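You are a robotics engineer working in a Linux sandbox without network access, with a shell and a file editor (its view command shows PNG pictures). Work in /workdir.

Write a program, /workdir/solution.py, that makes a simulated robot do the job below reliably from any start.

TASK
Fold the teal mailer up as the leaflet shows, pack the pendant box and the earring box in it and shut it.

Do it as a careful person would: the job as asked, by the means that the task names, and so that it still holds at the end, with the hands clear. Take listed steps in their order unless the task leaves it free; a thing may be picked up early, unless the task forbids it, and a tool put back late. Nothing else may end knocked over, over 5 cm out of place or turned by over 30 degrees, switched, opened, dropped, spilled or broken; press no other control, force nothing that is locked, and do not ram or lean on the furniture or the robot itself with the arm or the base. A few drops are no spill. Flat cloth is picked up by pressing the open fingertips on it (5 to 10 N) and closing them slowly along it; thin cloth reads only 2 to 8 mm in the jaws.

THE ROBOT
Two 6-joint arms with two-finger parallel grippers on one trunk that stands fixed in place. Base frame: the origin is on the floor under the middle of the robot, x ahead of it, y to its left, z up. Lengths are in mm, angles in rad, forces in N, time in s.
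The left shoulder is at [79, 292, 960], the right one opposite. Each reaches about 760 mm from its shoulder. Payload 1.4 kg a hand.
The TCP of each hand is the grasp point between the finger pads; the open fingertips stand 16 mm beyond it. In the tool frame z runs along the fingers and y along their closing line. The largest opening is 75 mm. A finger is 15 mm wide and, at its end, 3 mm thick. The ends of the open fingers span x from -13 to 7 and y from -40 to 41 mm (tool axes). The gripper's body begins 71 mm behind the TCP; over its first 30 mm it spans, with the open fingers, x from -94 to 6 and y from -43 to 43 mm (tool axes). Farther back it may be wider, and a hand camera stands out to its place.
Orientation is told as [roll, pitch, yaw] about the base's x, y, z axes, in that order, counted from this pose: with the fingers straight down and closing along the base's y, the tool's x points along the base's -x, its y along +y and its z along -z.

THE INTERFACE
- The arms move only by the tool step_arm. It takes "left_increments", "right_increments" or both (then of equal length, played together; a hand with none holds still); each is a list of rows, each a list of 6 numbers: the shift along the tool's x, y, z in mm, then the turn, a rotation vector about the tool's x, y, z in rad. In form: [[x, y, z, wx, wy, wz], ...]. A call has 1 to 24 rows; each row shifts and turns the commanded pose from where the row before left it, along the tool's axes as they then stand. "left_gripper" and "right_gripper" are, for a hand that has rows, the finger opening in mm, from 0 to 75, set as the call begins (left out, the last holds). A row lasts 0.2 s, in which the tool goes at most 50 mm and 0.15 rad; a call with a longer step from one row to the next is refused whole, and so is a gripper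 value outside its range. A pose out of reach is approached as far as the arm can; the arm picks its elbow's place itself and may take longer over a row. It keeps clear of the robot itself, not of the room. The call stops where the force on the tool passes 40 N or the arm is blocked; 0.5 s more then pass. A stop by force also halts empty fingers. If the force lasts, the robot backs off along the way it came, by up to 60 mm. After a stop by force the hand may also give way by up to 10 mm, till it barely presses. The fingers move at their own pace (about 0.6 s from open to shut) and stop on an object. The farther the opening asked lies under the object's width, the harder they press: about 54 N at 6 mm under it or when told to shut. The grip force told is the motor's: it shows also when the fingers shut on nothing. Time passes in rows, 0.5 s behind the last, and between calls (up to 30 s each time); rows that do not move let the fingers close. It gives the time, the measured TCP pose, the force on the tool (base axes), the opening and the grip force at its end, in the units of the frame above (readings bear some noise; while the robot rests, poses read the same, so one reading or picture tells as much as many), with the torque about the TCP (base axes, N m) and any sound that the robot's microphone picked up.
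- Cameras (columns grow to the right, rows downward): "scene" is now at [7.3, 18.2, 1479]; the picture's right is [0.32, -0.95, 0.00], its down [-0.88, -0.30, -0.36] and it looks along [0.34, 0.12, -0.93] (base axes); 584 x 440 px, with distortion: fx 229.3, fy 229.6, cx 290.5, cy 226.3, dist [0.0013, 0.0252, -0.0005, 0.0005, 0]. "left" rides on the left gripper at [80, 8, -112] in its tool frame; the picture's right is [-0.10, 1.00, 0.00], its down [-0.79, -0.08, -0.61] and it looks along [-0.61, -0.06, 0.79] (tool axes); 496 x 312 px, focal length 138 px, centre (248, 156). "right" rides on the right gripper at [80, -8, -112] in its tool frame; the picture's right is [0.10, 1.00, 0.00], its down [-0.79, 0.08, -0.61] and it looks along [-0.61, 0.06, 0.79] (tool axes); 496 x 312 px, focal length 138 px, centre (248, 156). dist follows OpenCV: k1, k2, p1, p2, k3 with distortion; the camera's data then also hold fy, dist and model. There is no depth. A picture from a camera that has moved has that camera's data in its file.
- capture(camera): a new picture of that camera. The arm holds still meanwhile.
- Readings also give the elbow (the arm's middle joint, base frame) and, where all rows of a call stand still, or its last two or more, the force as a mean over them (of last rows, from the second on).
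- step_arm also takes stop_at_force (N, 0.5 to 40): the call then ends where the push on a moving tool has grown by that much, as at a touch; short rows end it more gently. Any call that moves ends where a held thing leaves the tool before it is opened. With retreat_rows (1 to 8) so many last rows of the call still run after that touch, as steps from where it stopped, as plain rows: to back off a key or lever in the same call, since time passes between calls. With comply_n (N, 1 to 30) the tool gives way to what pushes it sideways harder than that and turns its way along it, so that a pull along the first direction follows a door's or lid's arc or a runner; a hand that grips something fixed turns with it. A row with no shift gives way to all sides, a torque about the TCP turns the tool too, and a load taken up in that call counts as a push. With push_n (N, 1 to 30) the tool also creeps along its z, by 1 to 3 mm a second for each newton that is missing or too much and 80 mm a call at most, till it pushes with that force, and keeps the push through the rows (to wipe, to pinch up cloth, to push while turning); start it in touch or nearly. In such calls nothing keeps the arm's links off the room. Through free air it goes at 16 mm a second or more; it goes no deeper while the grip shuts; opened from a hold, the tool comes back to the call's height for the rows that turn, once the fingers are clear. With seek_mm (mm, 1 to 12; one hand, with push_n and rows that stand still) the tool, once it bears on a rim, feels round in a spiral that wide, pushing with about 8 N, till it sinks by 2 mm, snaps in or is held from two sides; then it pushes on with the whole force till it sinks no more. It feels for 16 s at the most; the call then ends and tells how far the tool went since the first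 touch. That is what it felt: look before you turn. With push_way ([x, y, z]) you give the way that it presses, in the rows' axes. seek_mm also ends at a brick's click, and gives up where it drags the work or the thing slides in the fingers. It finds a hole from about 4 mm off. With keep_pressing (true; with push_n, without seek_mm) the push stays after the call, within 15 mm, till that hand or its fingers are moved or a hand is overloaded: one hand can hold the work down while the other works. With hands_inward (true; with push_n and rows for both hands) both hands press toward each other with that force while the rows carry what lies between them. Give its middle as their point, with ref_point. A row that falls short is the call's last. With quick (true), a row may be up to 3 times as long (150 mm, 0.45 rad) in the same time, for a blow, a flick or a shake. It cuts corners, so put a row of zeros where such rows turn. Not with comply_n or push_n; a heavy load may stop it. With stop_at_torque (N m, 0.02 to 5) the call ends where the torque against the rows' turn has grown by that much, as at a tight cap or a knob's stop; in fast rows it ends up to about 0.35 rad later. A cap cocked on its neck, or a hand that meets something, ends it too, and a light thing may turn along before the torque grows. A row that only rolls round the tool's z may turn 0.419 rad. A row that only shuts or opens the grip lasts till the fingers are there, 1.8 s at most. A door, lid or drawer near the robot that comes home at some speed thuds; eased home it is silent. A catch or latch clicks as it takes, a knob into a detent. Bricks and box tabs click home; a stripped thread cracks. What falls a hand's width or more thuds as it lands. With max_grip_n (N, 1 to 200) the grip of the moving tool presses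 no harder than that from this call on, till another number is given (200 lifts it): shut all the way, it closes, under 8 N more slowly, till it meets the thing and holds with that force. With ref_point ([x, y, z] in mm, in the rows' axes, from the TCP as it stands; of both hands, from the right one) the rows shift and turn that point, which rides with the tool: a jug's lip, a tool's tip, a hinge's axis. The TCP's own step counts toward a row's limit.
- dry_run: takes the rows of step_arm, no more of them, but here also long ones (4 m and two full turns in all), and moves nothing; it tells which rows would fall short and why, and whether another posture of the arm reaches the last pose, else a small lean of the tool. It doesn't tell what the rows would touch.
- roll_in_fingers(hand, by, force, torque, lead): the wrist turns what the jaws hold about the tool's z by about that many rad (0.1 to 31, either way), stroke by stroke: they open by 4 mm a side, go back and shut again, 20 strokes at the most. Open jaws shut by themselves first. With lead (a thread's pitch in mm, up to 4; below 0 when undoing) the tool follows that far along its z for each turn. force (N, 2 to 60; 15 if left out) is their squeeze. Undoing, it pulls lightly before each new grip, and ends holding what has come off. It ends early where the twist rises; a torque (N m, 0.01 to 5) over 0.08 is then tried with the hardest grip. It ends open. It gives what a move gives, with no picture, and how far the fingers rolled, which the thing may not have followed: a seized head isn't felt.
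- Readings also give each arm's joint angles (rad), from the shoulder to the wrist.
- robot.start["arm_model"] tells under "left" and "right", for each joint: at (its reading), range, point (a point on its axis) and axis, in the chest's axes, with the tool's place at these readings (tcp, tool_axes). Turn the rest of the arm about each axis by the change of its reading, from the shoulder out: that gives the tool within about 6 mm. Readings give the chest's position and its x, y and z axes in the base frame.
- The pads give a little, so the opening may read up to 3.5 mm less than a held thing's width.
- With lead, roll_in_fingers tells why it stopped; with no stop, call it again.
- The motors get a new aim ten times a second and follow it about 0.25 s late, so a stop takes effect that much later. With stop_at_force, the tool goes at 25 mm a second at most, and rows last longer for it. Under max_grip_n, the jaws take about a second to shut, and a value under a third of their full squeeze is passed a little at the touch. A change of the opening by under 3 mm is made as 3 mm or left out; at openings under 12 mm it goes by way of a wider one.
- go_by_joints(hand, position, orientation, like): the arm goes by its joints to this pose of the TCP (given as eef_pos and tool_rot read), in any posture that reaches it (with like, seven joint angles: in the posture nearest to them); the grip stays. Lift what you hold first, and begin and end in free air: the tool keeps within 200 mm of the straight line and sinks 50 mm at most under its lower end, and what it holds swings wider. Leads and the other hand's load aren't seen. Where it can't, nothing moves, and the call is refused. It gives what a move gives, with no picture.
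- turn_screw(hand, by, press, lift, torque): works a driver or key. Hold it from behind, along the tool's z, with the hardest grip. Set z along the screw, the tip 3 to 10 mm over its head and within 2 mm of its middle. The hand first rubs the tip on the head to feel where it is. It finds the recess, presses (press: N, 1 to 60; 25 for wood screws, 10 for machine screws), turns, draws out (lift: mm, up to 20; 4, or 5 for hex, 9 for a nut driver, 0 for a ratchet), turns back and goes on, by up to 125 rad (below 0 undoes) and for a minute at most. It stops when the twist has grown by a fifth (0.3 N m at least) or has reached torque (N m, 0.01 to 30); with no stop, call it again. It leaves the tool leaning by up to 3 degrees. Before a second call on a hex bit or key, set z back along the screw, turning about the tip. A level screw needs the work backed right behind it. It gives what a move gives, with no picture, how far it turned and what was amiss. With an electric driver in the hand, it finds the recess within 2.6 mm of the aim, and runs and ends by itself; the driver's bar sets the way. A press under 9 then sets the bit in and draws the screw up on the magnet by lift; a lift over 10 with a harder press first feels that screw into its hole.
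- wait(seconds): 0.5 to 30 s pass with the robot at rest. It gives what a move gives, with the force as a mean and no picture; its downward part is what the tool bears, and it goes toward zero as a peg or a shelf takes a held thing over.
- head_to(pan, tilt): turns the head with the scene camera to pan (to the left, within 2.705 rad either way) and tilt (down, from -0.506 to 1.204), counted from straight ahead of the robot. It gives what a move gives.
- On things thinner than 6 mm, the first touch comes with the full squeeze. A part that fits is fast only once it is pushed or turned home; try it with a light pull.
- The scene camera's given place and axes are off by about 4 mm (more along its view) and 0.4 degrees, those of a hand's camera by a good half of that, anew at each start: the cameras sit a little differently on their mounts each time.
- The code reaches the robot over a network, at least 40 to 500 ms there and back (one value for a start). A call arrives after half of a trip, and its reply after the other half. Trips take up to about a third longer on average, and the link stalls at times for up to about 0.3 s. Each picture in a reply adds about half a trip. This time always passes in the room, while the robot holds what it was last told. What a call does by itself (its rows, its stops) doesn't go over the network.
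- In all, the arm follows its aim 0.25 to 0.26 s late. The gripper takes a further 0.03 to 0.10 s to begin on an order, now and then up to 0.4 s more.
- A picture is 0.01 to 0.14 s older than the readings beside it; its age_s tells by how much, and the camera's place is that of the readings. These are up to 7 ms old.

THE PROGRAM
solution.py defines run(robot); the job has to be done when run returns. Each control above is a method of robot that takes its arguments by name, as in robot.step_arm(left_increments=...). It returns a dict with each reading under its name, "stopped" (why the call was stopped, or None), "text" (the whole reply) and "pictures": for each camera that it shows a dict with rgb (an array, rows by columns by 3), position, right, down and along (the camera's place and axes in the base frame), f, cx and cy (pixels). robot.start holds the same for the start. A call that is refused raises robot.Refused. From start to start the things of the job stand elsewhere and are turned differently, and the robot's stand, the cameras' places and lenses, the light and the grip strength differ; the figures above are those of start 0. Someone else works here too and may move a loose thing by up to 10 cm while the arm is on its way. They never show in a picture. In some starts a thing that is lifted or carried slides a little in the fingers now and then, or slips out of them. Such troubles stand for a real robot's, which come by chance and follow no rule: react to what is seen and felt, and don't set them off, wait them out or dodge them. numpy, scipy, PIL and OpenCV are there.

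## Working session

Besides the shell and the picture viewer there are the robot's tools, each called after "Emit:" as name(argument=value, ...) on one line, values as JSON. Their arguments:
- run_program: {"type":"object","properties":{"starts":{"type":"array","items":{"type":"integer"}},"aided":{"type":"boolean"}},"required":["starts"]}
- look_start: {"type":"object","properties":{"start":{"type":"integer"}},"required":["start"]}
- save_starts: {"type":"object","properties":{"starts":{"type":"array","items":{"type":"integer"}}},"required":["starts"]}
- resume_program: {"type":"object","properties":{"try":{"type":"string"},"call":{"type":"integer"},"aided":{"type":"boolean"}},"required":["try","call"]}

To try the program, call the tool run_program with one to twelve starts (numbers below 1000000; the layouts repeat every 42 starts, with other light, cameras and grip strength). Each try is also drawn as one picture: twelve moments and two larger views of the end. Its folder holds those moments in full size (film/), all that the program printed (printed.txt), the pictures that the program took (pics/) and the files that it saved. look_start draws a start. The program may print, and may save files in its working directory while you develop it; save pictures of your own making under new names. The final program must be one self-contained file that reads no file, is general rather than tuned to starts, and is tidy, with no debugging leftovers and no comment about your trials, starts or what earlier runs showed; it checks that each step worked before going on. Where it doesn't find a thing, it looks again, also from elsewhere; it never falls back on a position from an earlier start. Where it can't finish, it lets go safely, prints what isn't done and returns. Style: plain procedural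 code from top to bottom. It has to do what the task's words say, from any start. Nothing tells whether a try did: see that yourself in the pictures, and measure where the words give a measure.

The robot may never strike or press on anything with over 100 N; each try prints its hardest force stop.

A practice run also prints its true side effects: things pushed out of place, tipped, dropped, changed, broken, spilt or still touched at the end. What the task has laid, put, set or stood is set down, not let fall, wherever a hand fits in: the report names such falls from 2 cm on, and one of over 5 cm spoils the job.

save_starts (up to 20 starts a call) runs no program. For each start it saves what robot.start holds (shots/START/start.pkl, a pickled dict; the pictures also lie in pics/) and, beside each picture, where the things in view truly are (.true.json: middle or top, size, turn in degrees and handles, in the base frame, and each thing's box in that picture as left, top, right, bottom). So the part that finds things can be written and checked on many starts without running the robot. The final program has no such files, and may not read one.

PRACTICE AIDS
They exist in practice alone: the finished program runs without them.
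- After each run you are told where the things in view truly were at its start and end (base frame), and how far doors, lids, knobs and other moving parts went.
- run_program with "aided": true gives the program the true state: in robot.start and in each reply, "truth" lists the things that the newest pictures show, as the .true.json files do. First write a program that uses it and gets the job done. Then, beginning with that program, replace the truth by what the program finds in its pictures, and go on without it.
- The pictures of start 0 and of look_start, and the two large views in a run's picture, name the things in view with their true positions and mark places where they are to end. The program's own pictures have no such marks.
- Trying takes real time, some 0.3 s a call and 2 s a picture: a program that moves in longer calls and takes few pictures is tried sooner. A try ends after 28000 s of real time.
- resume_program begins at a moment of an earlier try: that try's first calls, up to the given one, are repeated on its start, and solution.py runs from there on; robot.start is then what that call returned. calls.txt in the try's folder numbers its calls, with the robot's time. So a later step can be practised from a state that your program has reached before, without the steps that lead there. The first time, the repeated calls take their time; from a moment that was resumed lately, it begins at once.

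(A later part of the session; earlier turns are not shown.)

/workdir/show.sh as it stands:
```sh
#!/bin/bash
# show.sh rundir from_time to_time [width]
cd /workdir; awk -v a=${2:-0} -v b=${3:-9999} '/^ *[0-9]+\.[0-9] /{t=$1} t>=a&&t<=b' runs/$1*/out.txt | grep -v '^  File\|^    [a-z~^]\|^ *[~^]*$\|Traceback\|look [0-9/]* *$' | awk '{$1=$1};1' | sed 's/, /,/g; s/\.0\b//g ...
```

```bash
cd /workdir; ./show.sh 070 0 9999 190; tail -5 runs/070_start57/out.txt
```

```text
493.9 == 333 slide
493.9 slide [420. 45. -80.] [401.4 115.7 -56.9] 0.3 11.6 11.8
506.9 pin right (121 -13 2|y73 l29>-106) [-0.8,-0.5,8.8]
513.8 pin left (-135 -14 3|y166 l22>165) [-1.1,2,16]
515.8 look 191/222 at 415,109,742,-58 t0
518.7 look 222/284 fw 73 at 420,49,741,-75 t0 off [-6.3 3.2 -0.1] WRONG fw 88(73)
520.3 look 247/288 fw 70 at 421,43,742,-78 t0
525.5 == 363 fold right
525.5 plan right right back ear push 3 pin 13
535.8 look 193/227 bw 79 at 422,39,741,-80 t0
541 pin left (-58 -9 2|y97 l20>-82) [1.1,1.2,19.4]
548.4 push right (122 77 18|y69 l53>-6) (108 22 26|y50 l57>-26) (58 36 24|y58 l64>-37)
556.7 got (120 76 13|y69 l54>-6)(105 13 20|y49 l56>-24)(58 34 22|y57 l64>-37) [-1.5,-1.2,2.6]
peek bw 73 rbe 153
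561.5 look 309/358 bw 72 rbe 84 WRONG bw 76(72)
561.5 == 387 fold right
561.5 plan right right front ear push 8,same pin
568.6 look 143/157 WRONG liw 21(16)
568.6 push right (121 -75 14|y18 l44>-50) (105 -29 31|y58 l50>-6) (61 -39 27|y79 l53>-3)
576.8 got (120 -73 16|y18 l45>-50)(104 -27 31|y58 l50>-6)(60 -44 25|y78 l52>-3) [2.8,0.2,-0.3]
peek rfe 165
581.4 look 310/368 rfe 90 WRONG liw 21(16) rwt 4(-0)
581.4 == 402 fold left
581.4 plan left left back ear push 9 pin 8
597.2 look 149/167 WRONG l -4(-0)
602.3 pin right (33 5 1|y176 l31>-2) [4.5,3.1,17.3]
610.5 look 139/158 WRONG l -4(-0) liw 21(16)
610.5 push left (-122 76 13|y82 l62>170) (-106 25 28|y76 l65>-167) (-58 39 24|y113 l57>-130)
618.1 got (-122 76 11|y82 l62>171)(-107 17 25|y77 l65>-169)(-56 42 28|y112 l58>-130) [-1.2,0.6,-1.5]
peek bw 70 l -0 lbe 154
623.7 look 222/254 lbe 85
623.7 == 426 fold left
623.7 plan left left front ear push 5,same pin
634.1 push left (-122 -78 13|y143 l44>-160) (-106 -27 31|y113 l27>-172) (-59 -38 27|y120 l38>-158)
641.7 got (-122 -76 14|y143 l45>-159)(-105 -23 33|y112 l28>-171)(-62 -43 25|y119 l37>-160) [1.8,0.9,-0.7]
peek fw 72 lfe 163
646.3 look 259/300 lfe 89
646.3 == 441 fold left
646.3 plan left left outer wall push 12,same pin
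652.7 push left (-177 -2 5|y93 l61>-174) (-145 -2 49|y89 l78>-175) (-89 -2 53|y124 l71>-162)
662.7 got (-178 -4 3|y92 l61>-175)(-144 -5 50|y89 l78>-176)(-90 -5 52|y124 l71>-163) [-0.2,4.4,-1.5]
peek lfe 116 lbe 111 low 97
668.4 look 191/214 lfe 89 lbe 85 low 50
668.4 == 457 fold left
668.4 plan left back wall push 8 pin 14
686.9 pin right (132 -18 0|y15 l1>71) [2.6,1.4,17.3]
692 push left (-75 73 36|y87 l72>170) (-75 67 39|y95 l67>166) (-75 56 42|y65 l73>167)
700 got (-76 70 35|y87 l72>170)(-75 66 41|y95 l67>165)(-76 54 41|y66 l72>167) [3.7,0.5,-1.2]
peek bw 93 lbe 88 at 419,38,742,-80 t0
705.8 look 129/184 bw 89 lbe 85
705.8 == 483 fold left
705.8 plan left front wall push 5,same pin
718.2 push left (-75 -76 36|y-36 l52>-176) (-75 -66 39|y-40 l34>-147) (-75 -56 42|y-51 l32>-168)
726.3 got (-75 -74 37|y-36 l52>-176)(-74 -62 41|y-40 l34>-147)(-77 -55 42|y-51 l31>-167) [-1.1,0.8,-0.1]
peek fw 93
732.7 look 111/150 fw 89
732.7 == 499 bite left
732.7 bite left -1.5 [ 0.8 20.7 -12.3 -0.4 42.9]
750.7 biting 55.5 (-94 -3 60|y94 l30>-131) (-73 -11 61|y95 l33>-139) [-8.3,20.6,23.7]
peek lfe 151 lbe 95 low 92 lwt 41 liw -21 llw 113 at 430,20,741,-83 t0
752.5 biting 48 (-90 20 60|y93 l29>-105) (-73 -12 48|y92 l24>-121) [-3.1,14.9,25.2]
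peek lfe 147 lbe 98 lwt 67 liw 1 llw 56
754.4 stopped: stopped in row 5 (left hand): the force on the tool passed its limit at 42 N (the readings are from after the stop); the commanded pose is now the measured one []
<run_path>.Trouble: a hand met something
754.4 == 511
754.4 END real 464 cpu 50
  File "solution.py", line 397, in drive
    raise Trouble('a hand met something' if reply['stopped'] else 'a pose was out of reach')
<run_path>.Trouble: a hand met something
 754.4 == 511 
 754.4 END real 464 cpu 50
```

View /workdir/runs/070_start57/film.png

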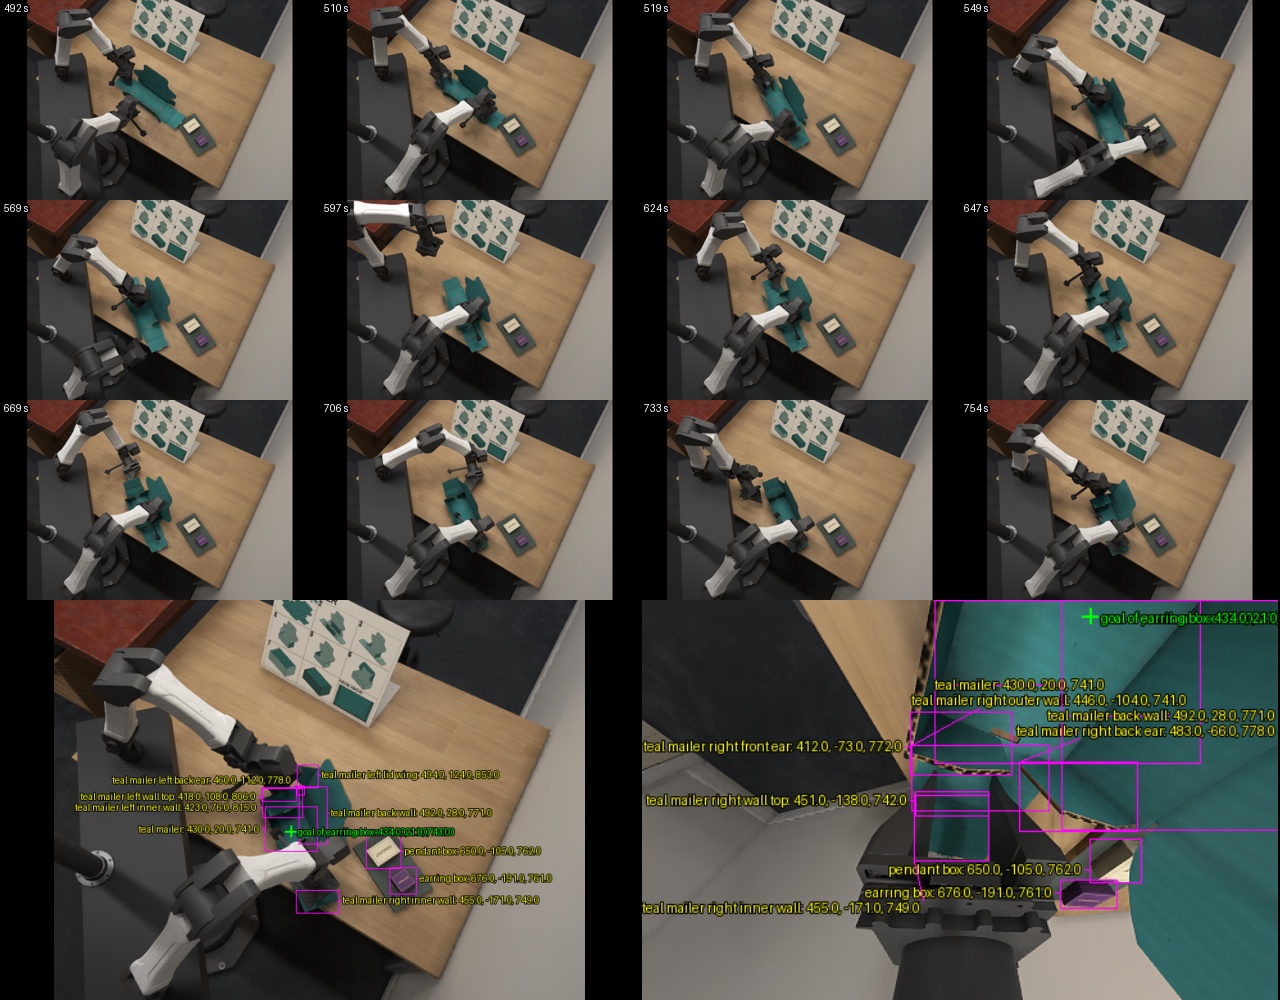

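```bash
cd /workdir; ls runs/070_start57/pics | tail -24 | tr '\n' ' '; cat mont.py; grep -n '^## 50[0-9]\|^## 51' runs/070_start57/texts.txt | cut -c1-200; cat calls.sh
```

```text
529_right.json 529_right.png 530_scene.json 530_scene.png 533_left.json 533_left.png 534_scene.json 534_scene.png 540_left.json 540_left.png 544_left.json 544_left.png 545_right.json 545_right.png 546_scene.json 546_scene.png 549_left.json 549_left.png 550_scene.json 550_scene.png 555_left.json 555_left.png 557_left.json 557_left.png import sys,cv2,numpy as np,glob
def mont(files,out,cols=3,sc=1.0,gamma=1.0):
    ims=[]
    for f in files:
        i=cv2.imread(f)
        i=(255*(i/255.)**gamma).astype(np.uint8)
        i=cv2.resize(i,None,fx=sc,fy=sc,interpolation=cv2.INTER_CUBIC if sc>1 else cv2.INTER_AREA)
        cv2.putText(i,f.split('/')[-1][:-4],(3,14),0,.5,(0,255,255),1); ims.append(i)
    H=max(i.shape[0] for i in ims);W=max(i.shape[1] for i in ims)
    rows=(len(ims)+cols-1)//cols
    M=np.zeros((rows*H,cols*W,3),np.uint8)
    for k,i in enumerate(ims): M[k//cols*H:k//cols*H+i.shape[0],k%cols*W:k%cols*W+i.shape[1]]=i
    cv2.imwrite(out,M)
if __name__=='__main__':
    mont(sys.argv[4:],'/workdir/tmp/a.png',int(sys.argv[1]),float(sys.argv[2]),float(sys.argv[3]))
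2373:## 500 step_arm {'left_gripper': 60.0, 'left_increments': 24} 
2394:## 501 step_arm {'left_gripper': 60.0, 'left_increments': 6} 
2415:## 502 capture {'camera': 'left'} 
2417:## 503 capture {'camera': 'scene'} 
2419:## 504 step_arm {'left_increments': 1} 
2440:## 505 step_arm {'left_increments': 1} 
2461:## 506 step_arm {'left_increments': 15} 
2482:## 507 step_arm {'max_grip_n': 15, 'left_gripper': 54.0, 'left_increments': 6} 
2503:## 508 capture {'camera': 'left'} 
2505:## 509 step_arm {'max_grip_n': 15, 'left_gripper': 49.0, 'left_increments': 5} 
2526:## 510 capture {'camera': 'left'} 
2528:## 511 step_arm {'max_grip_n': 15, 'left_gripper': 41.0, 'left_increments': 5} 
#!/bin/bash
# calls.sh rundir hand from to [regex of readings]
awk -v h=$2 -v a=$3 -v b=$4 -v pat="${5:-eef_pos|force|ft_torque|width|grasp_force}" '/^## /{n=$2; if(n>=a&&n<=b&&$3!="capture"){s=$0; gsub(/_increments|step_arm|[{}\047]/,"",s); printf "\n%s | ",substr(s,4,60)}} n>=a&&n<=b&&$0~("^"h"_("pat"):"){sub(/^[a-z]*_[a-z_ ]*: /,""); printf "%s ",$0} n>=a&&n<=b&&/^stopped|reach/{printf "%s ",substr($0,1,100)}' /workdir/runs/$1*/texts.txt; echo
```

```bash
cd /workdir; P=runs/070_start57/pics; python3 mont.py 2 1.3 0.7 $P/544_left.png $P/549_left.png $P/555_left.png $P/557_left.png; ./calls.sh 070 left 504 511
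```

```text
504  left: 1  | [367.8, 228.3, 807.9] [-0.2, 0.2, -0.3] [-0.01, 0.03, -0.04] 60.6 0.0 
505  left: 1  | [369.4, 230.2, 808.0] [-1.7, -0.5, 1.8] [-0.01, 0.03, 0.05] 60.6 0.1 
506  left: 15  | [390.9, 144.6, 804.3] [-6.0, 16.9, 7.4] [-0.39, -0.13, -0.03] 59.7 0.0 
507  max_grip_n: 15, left_gripper: 54.0, left: 6  | [394.1, 136.8, 805.8] [-8.3, 20.6, 23.7] [-0.83, -0.27, -0.1] 55.5 0.0 
509  max_grip_n: 15, left_gripper: 49.0, left: 5  | [416.9, 134.1, 807.9] [-3.1, 14.9, 25.2] [-0.59, -0.27, 0.01] 48.0 0.0 
511  max_grip_n: 15, left_gripper: 41.0, left: 5  | [428.6, 132.6, 818.9] [0.0, 2.2, 11.7] [-0.24, -0.05, -0.01] 40.8 0.1 stopped in row 5 (left hand): the force on the tool passed its limit at 42 N (the readings are from  
```

View /workdir/tmp/a.png

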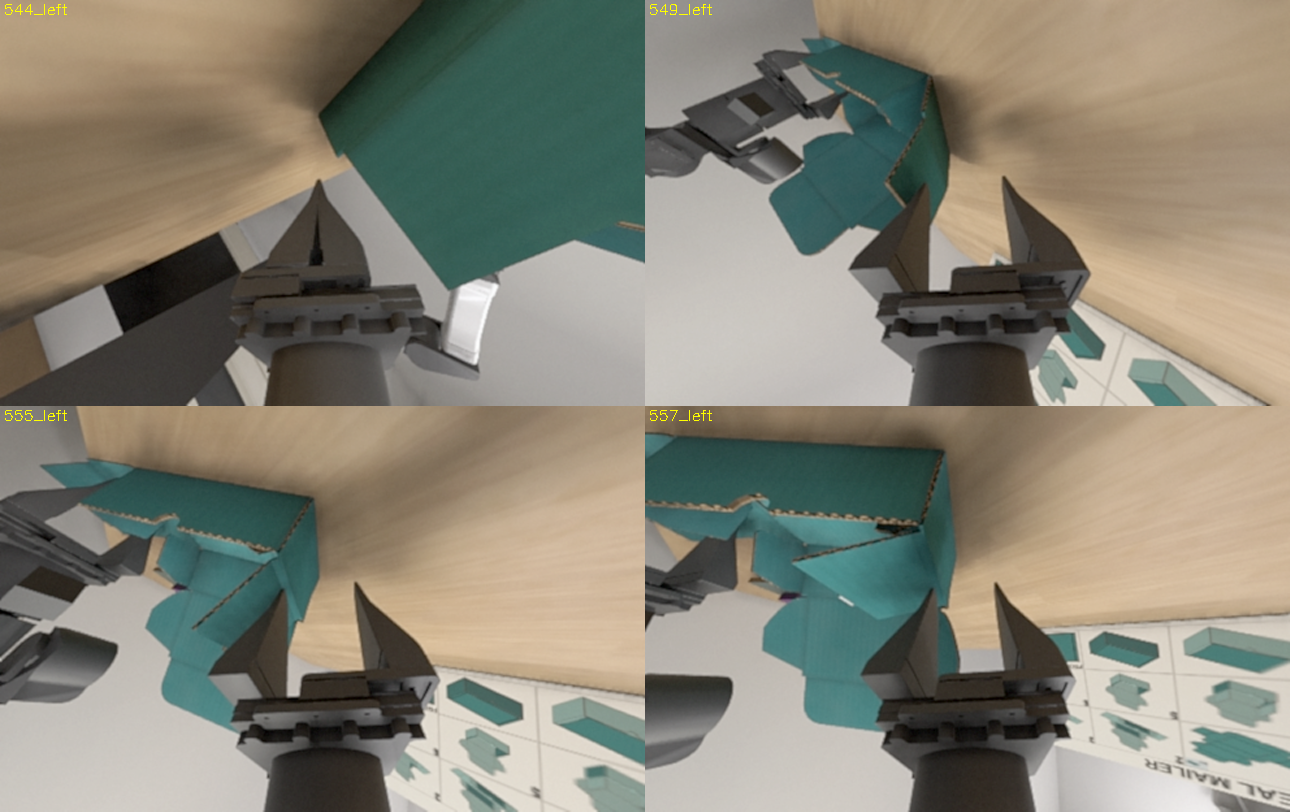

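```bash
cd /workdir
cat off.py embed.py fake.py mk.sh; cat tmp/p2.py
```

```text
"offline planning: from off import *; load(run, name) or fresh(start)"
import os; os.environ['FAKE']='1'
import ops, dev, pickle, glob, builtins, util
from dev import *
import motion, model, vision
def load(run,name):
    S.update(pickle.load(open(glob.glob('/workdir/runs/%03d*/state_%s.pkl'%(run,name))[0],'rb'))); S['reply']={'clock':0,'text':''}
def fresh(n=15,things=True):
    class R: start=util.start(n)
    R.start['truth']=list(util.truth(n).values()); begin(R); m=S['true']['teal mailer']; S['x'][:3]=*m['centre'][:2],m['yaw']
    if not things: S['things']={}; S['edge']=np.array([1,0,0.])
for m in (ops,motion,vision): m.debug=lambda *a: None; m.described=described
def put(**k):
    for n,v in k.items():
        n={short(m):m for m in NAMES[1:]}.get(n,n); S['x'][SLOT[n]]=v
def why(hand,path,shapes,opening=0,touching=.3):
    q=joints_for(hand,path); c,r,b=body(hand,q,opening); slack=np.maximum(0,16-.3*b)*touching-r
    d=card_distance(panels(np.atleast_2d(shapes)),c)+slack
    k=np.unravel_index(d.argmin(),d.shape)
    lim=np.minimum(q-LOW,HIGH-q); j=np.unravel_index(lim.argmin(),lim.shape)
    return 'table %.0f card %.0f(%s step %d ball %d h%.0f) plate %.0f joint%d %.0f(step %d) '%((c[...,2]-TABLE+slack).min(),d.min(),short(NAMES[k[1]]),k[0],k[2],b[k[2]],(plate_distance(c)-r-12)[...,4:].min(),j[1],lim.min(),j[0])+' '.join('%s %.0f'%(n,(box_distance(c,*t)+slack).min()) for n,t in S['things'].items() if n in('board','leaflet'))
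"embed.py RUN name -> state.py"
import sys,base64,glob,pickle
r=glob.glob('/workdir/runs/%s*'%sys.argv[1].zfill(3))[0]
b=open('%s/state_%s.pkl'%(r,sys.argv[2]),'rb').read()
open('/workdir/state.py','w').write('STATE = %r\n'%base64.b64encode(b))
print(r.split('/')[-1],'call',pickle.loads(b)['calls'])
"ideal dummy robot: runs solution.py offline"
import sys,runpy,os,json,time
import util
from kin import *
class Fake:
    class Refused(Exception): pass
    def __init__(s,n):
        s.start=util.start(n);s.start['truth']=list(util.truth(n).values())
        s.T={h:reading(s.start,h) for h in HANDS};s.n=0;s.t=0;s.w={h:75 for h in HANDS}
    def reply(s):
        r=dict(stopped=None,text='',clock=s.t)
        for h in HANDS:
            T=s.T[h]
            G=s.G['S']
            if np.any(G['goal'][h][1]) if 'goal' in G else False: T=forward(h,s.G['joints_for'](h,G['goal'][h][0]))
            elif 'aim' in G: T=forward(h,G['aim'][h])
            r[h+'_eef_pos']=T[:3,3]*1;r[h+'_tool_rot']=Rotation.from_matrix((T@DOWN)[:3,:3]).as_euler('xyz');r[h+'_force']=[0,0,0];r[h+'_width']=max(2.6,s.w[h]);r[h+'_grasp_force']=0;r[h+'_ft_torque']=[0,0,0]
        return r
    def step_arm(s,**k):
        s.n+=1;s.t+=.7
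        for i in range(max(len(k.get(h+'_increments',[])) for h in HANDS)):
            s.t+=.2
            for h in HANDS:
                if h+'_increments' in k:
                    r=k[h+'_increments'][i];s.T[h]=s.T[h]@twist(r);s.w[h]=k.get(h+'_gripper',s.w[h])
                    assert np.linalg.norm(r[:3])<50 and np.linalg.norm(r[3:])<.15,r
        return s.reply()
    def go_by_joints(s,**k): return s.reply()
    def wait(s,**k): return s.reply()
    def capture(s,camera): return dict(pictures=s.start['pictures'],truth=s.start['truth'])
f=Fake(int(sys.argv[1]));os.chdir('/workdir/tmp');os.environ['FAKE']='1'
f.G={};exec(compile(open('/workdir/solution.py').read(),'solution.py','exec'),f.G);t=time.time();f.G['run'](f);print('calls',f.n,'cpu',round(time.time()-t))
#!/bin/bash
# usage: mk.sh files...   (concatenated into solution.py, local imports dropped)
cd /workdir; cat "$@" | grep -v '^from \(kin\|model\|motion\|ops\|dev\|vision\|steps\) import' > solution.py; python3 -m py_compile solution.py
import sys; sys.path.insert(0,'/workdir')
from off import *
fresh(15,things=False)
def show(h,job,label=''):
    m,_,holder,f=plan_fold(h,job); sh=shape(job['bends']); path,flank=push_paths(job,f[None]); path=path[0]
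    pp=pin_paths(holder[None],shape()[None])[0,1]
    print(label,'%.0f'%m,'push',described(path[1]),described(path[-1]),'flank %.0f'%flank.max(),why(h,path[1:],sh),'\n   pin',described(pp),why(other(h),np.array([pp]*len(sh)),sh,PIN),'gap %.0f'%arm_gap(h,joints_for(h,path),joints_for(other(h),pp)).min(),flush=True)
if __name__=='__main__':
  put(x=395,y=30,yaw=-70,liw=15,riw=15,llw=18,fw=88)
  for most,inw in eval(sys.argv[1]): show('left',scoop_job(most)|dict(inward=(inw,0)),(most,inw))
```

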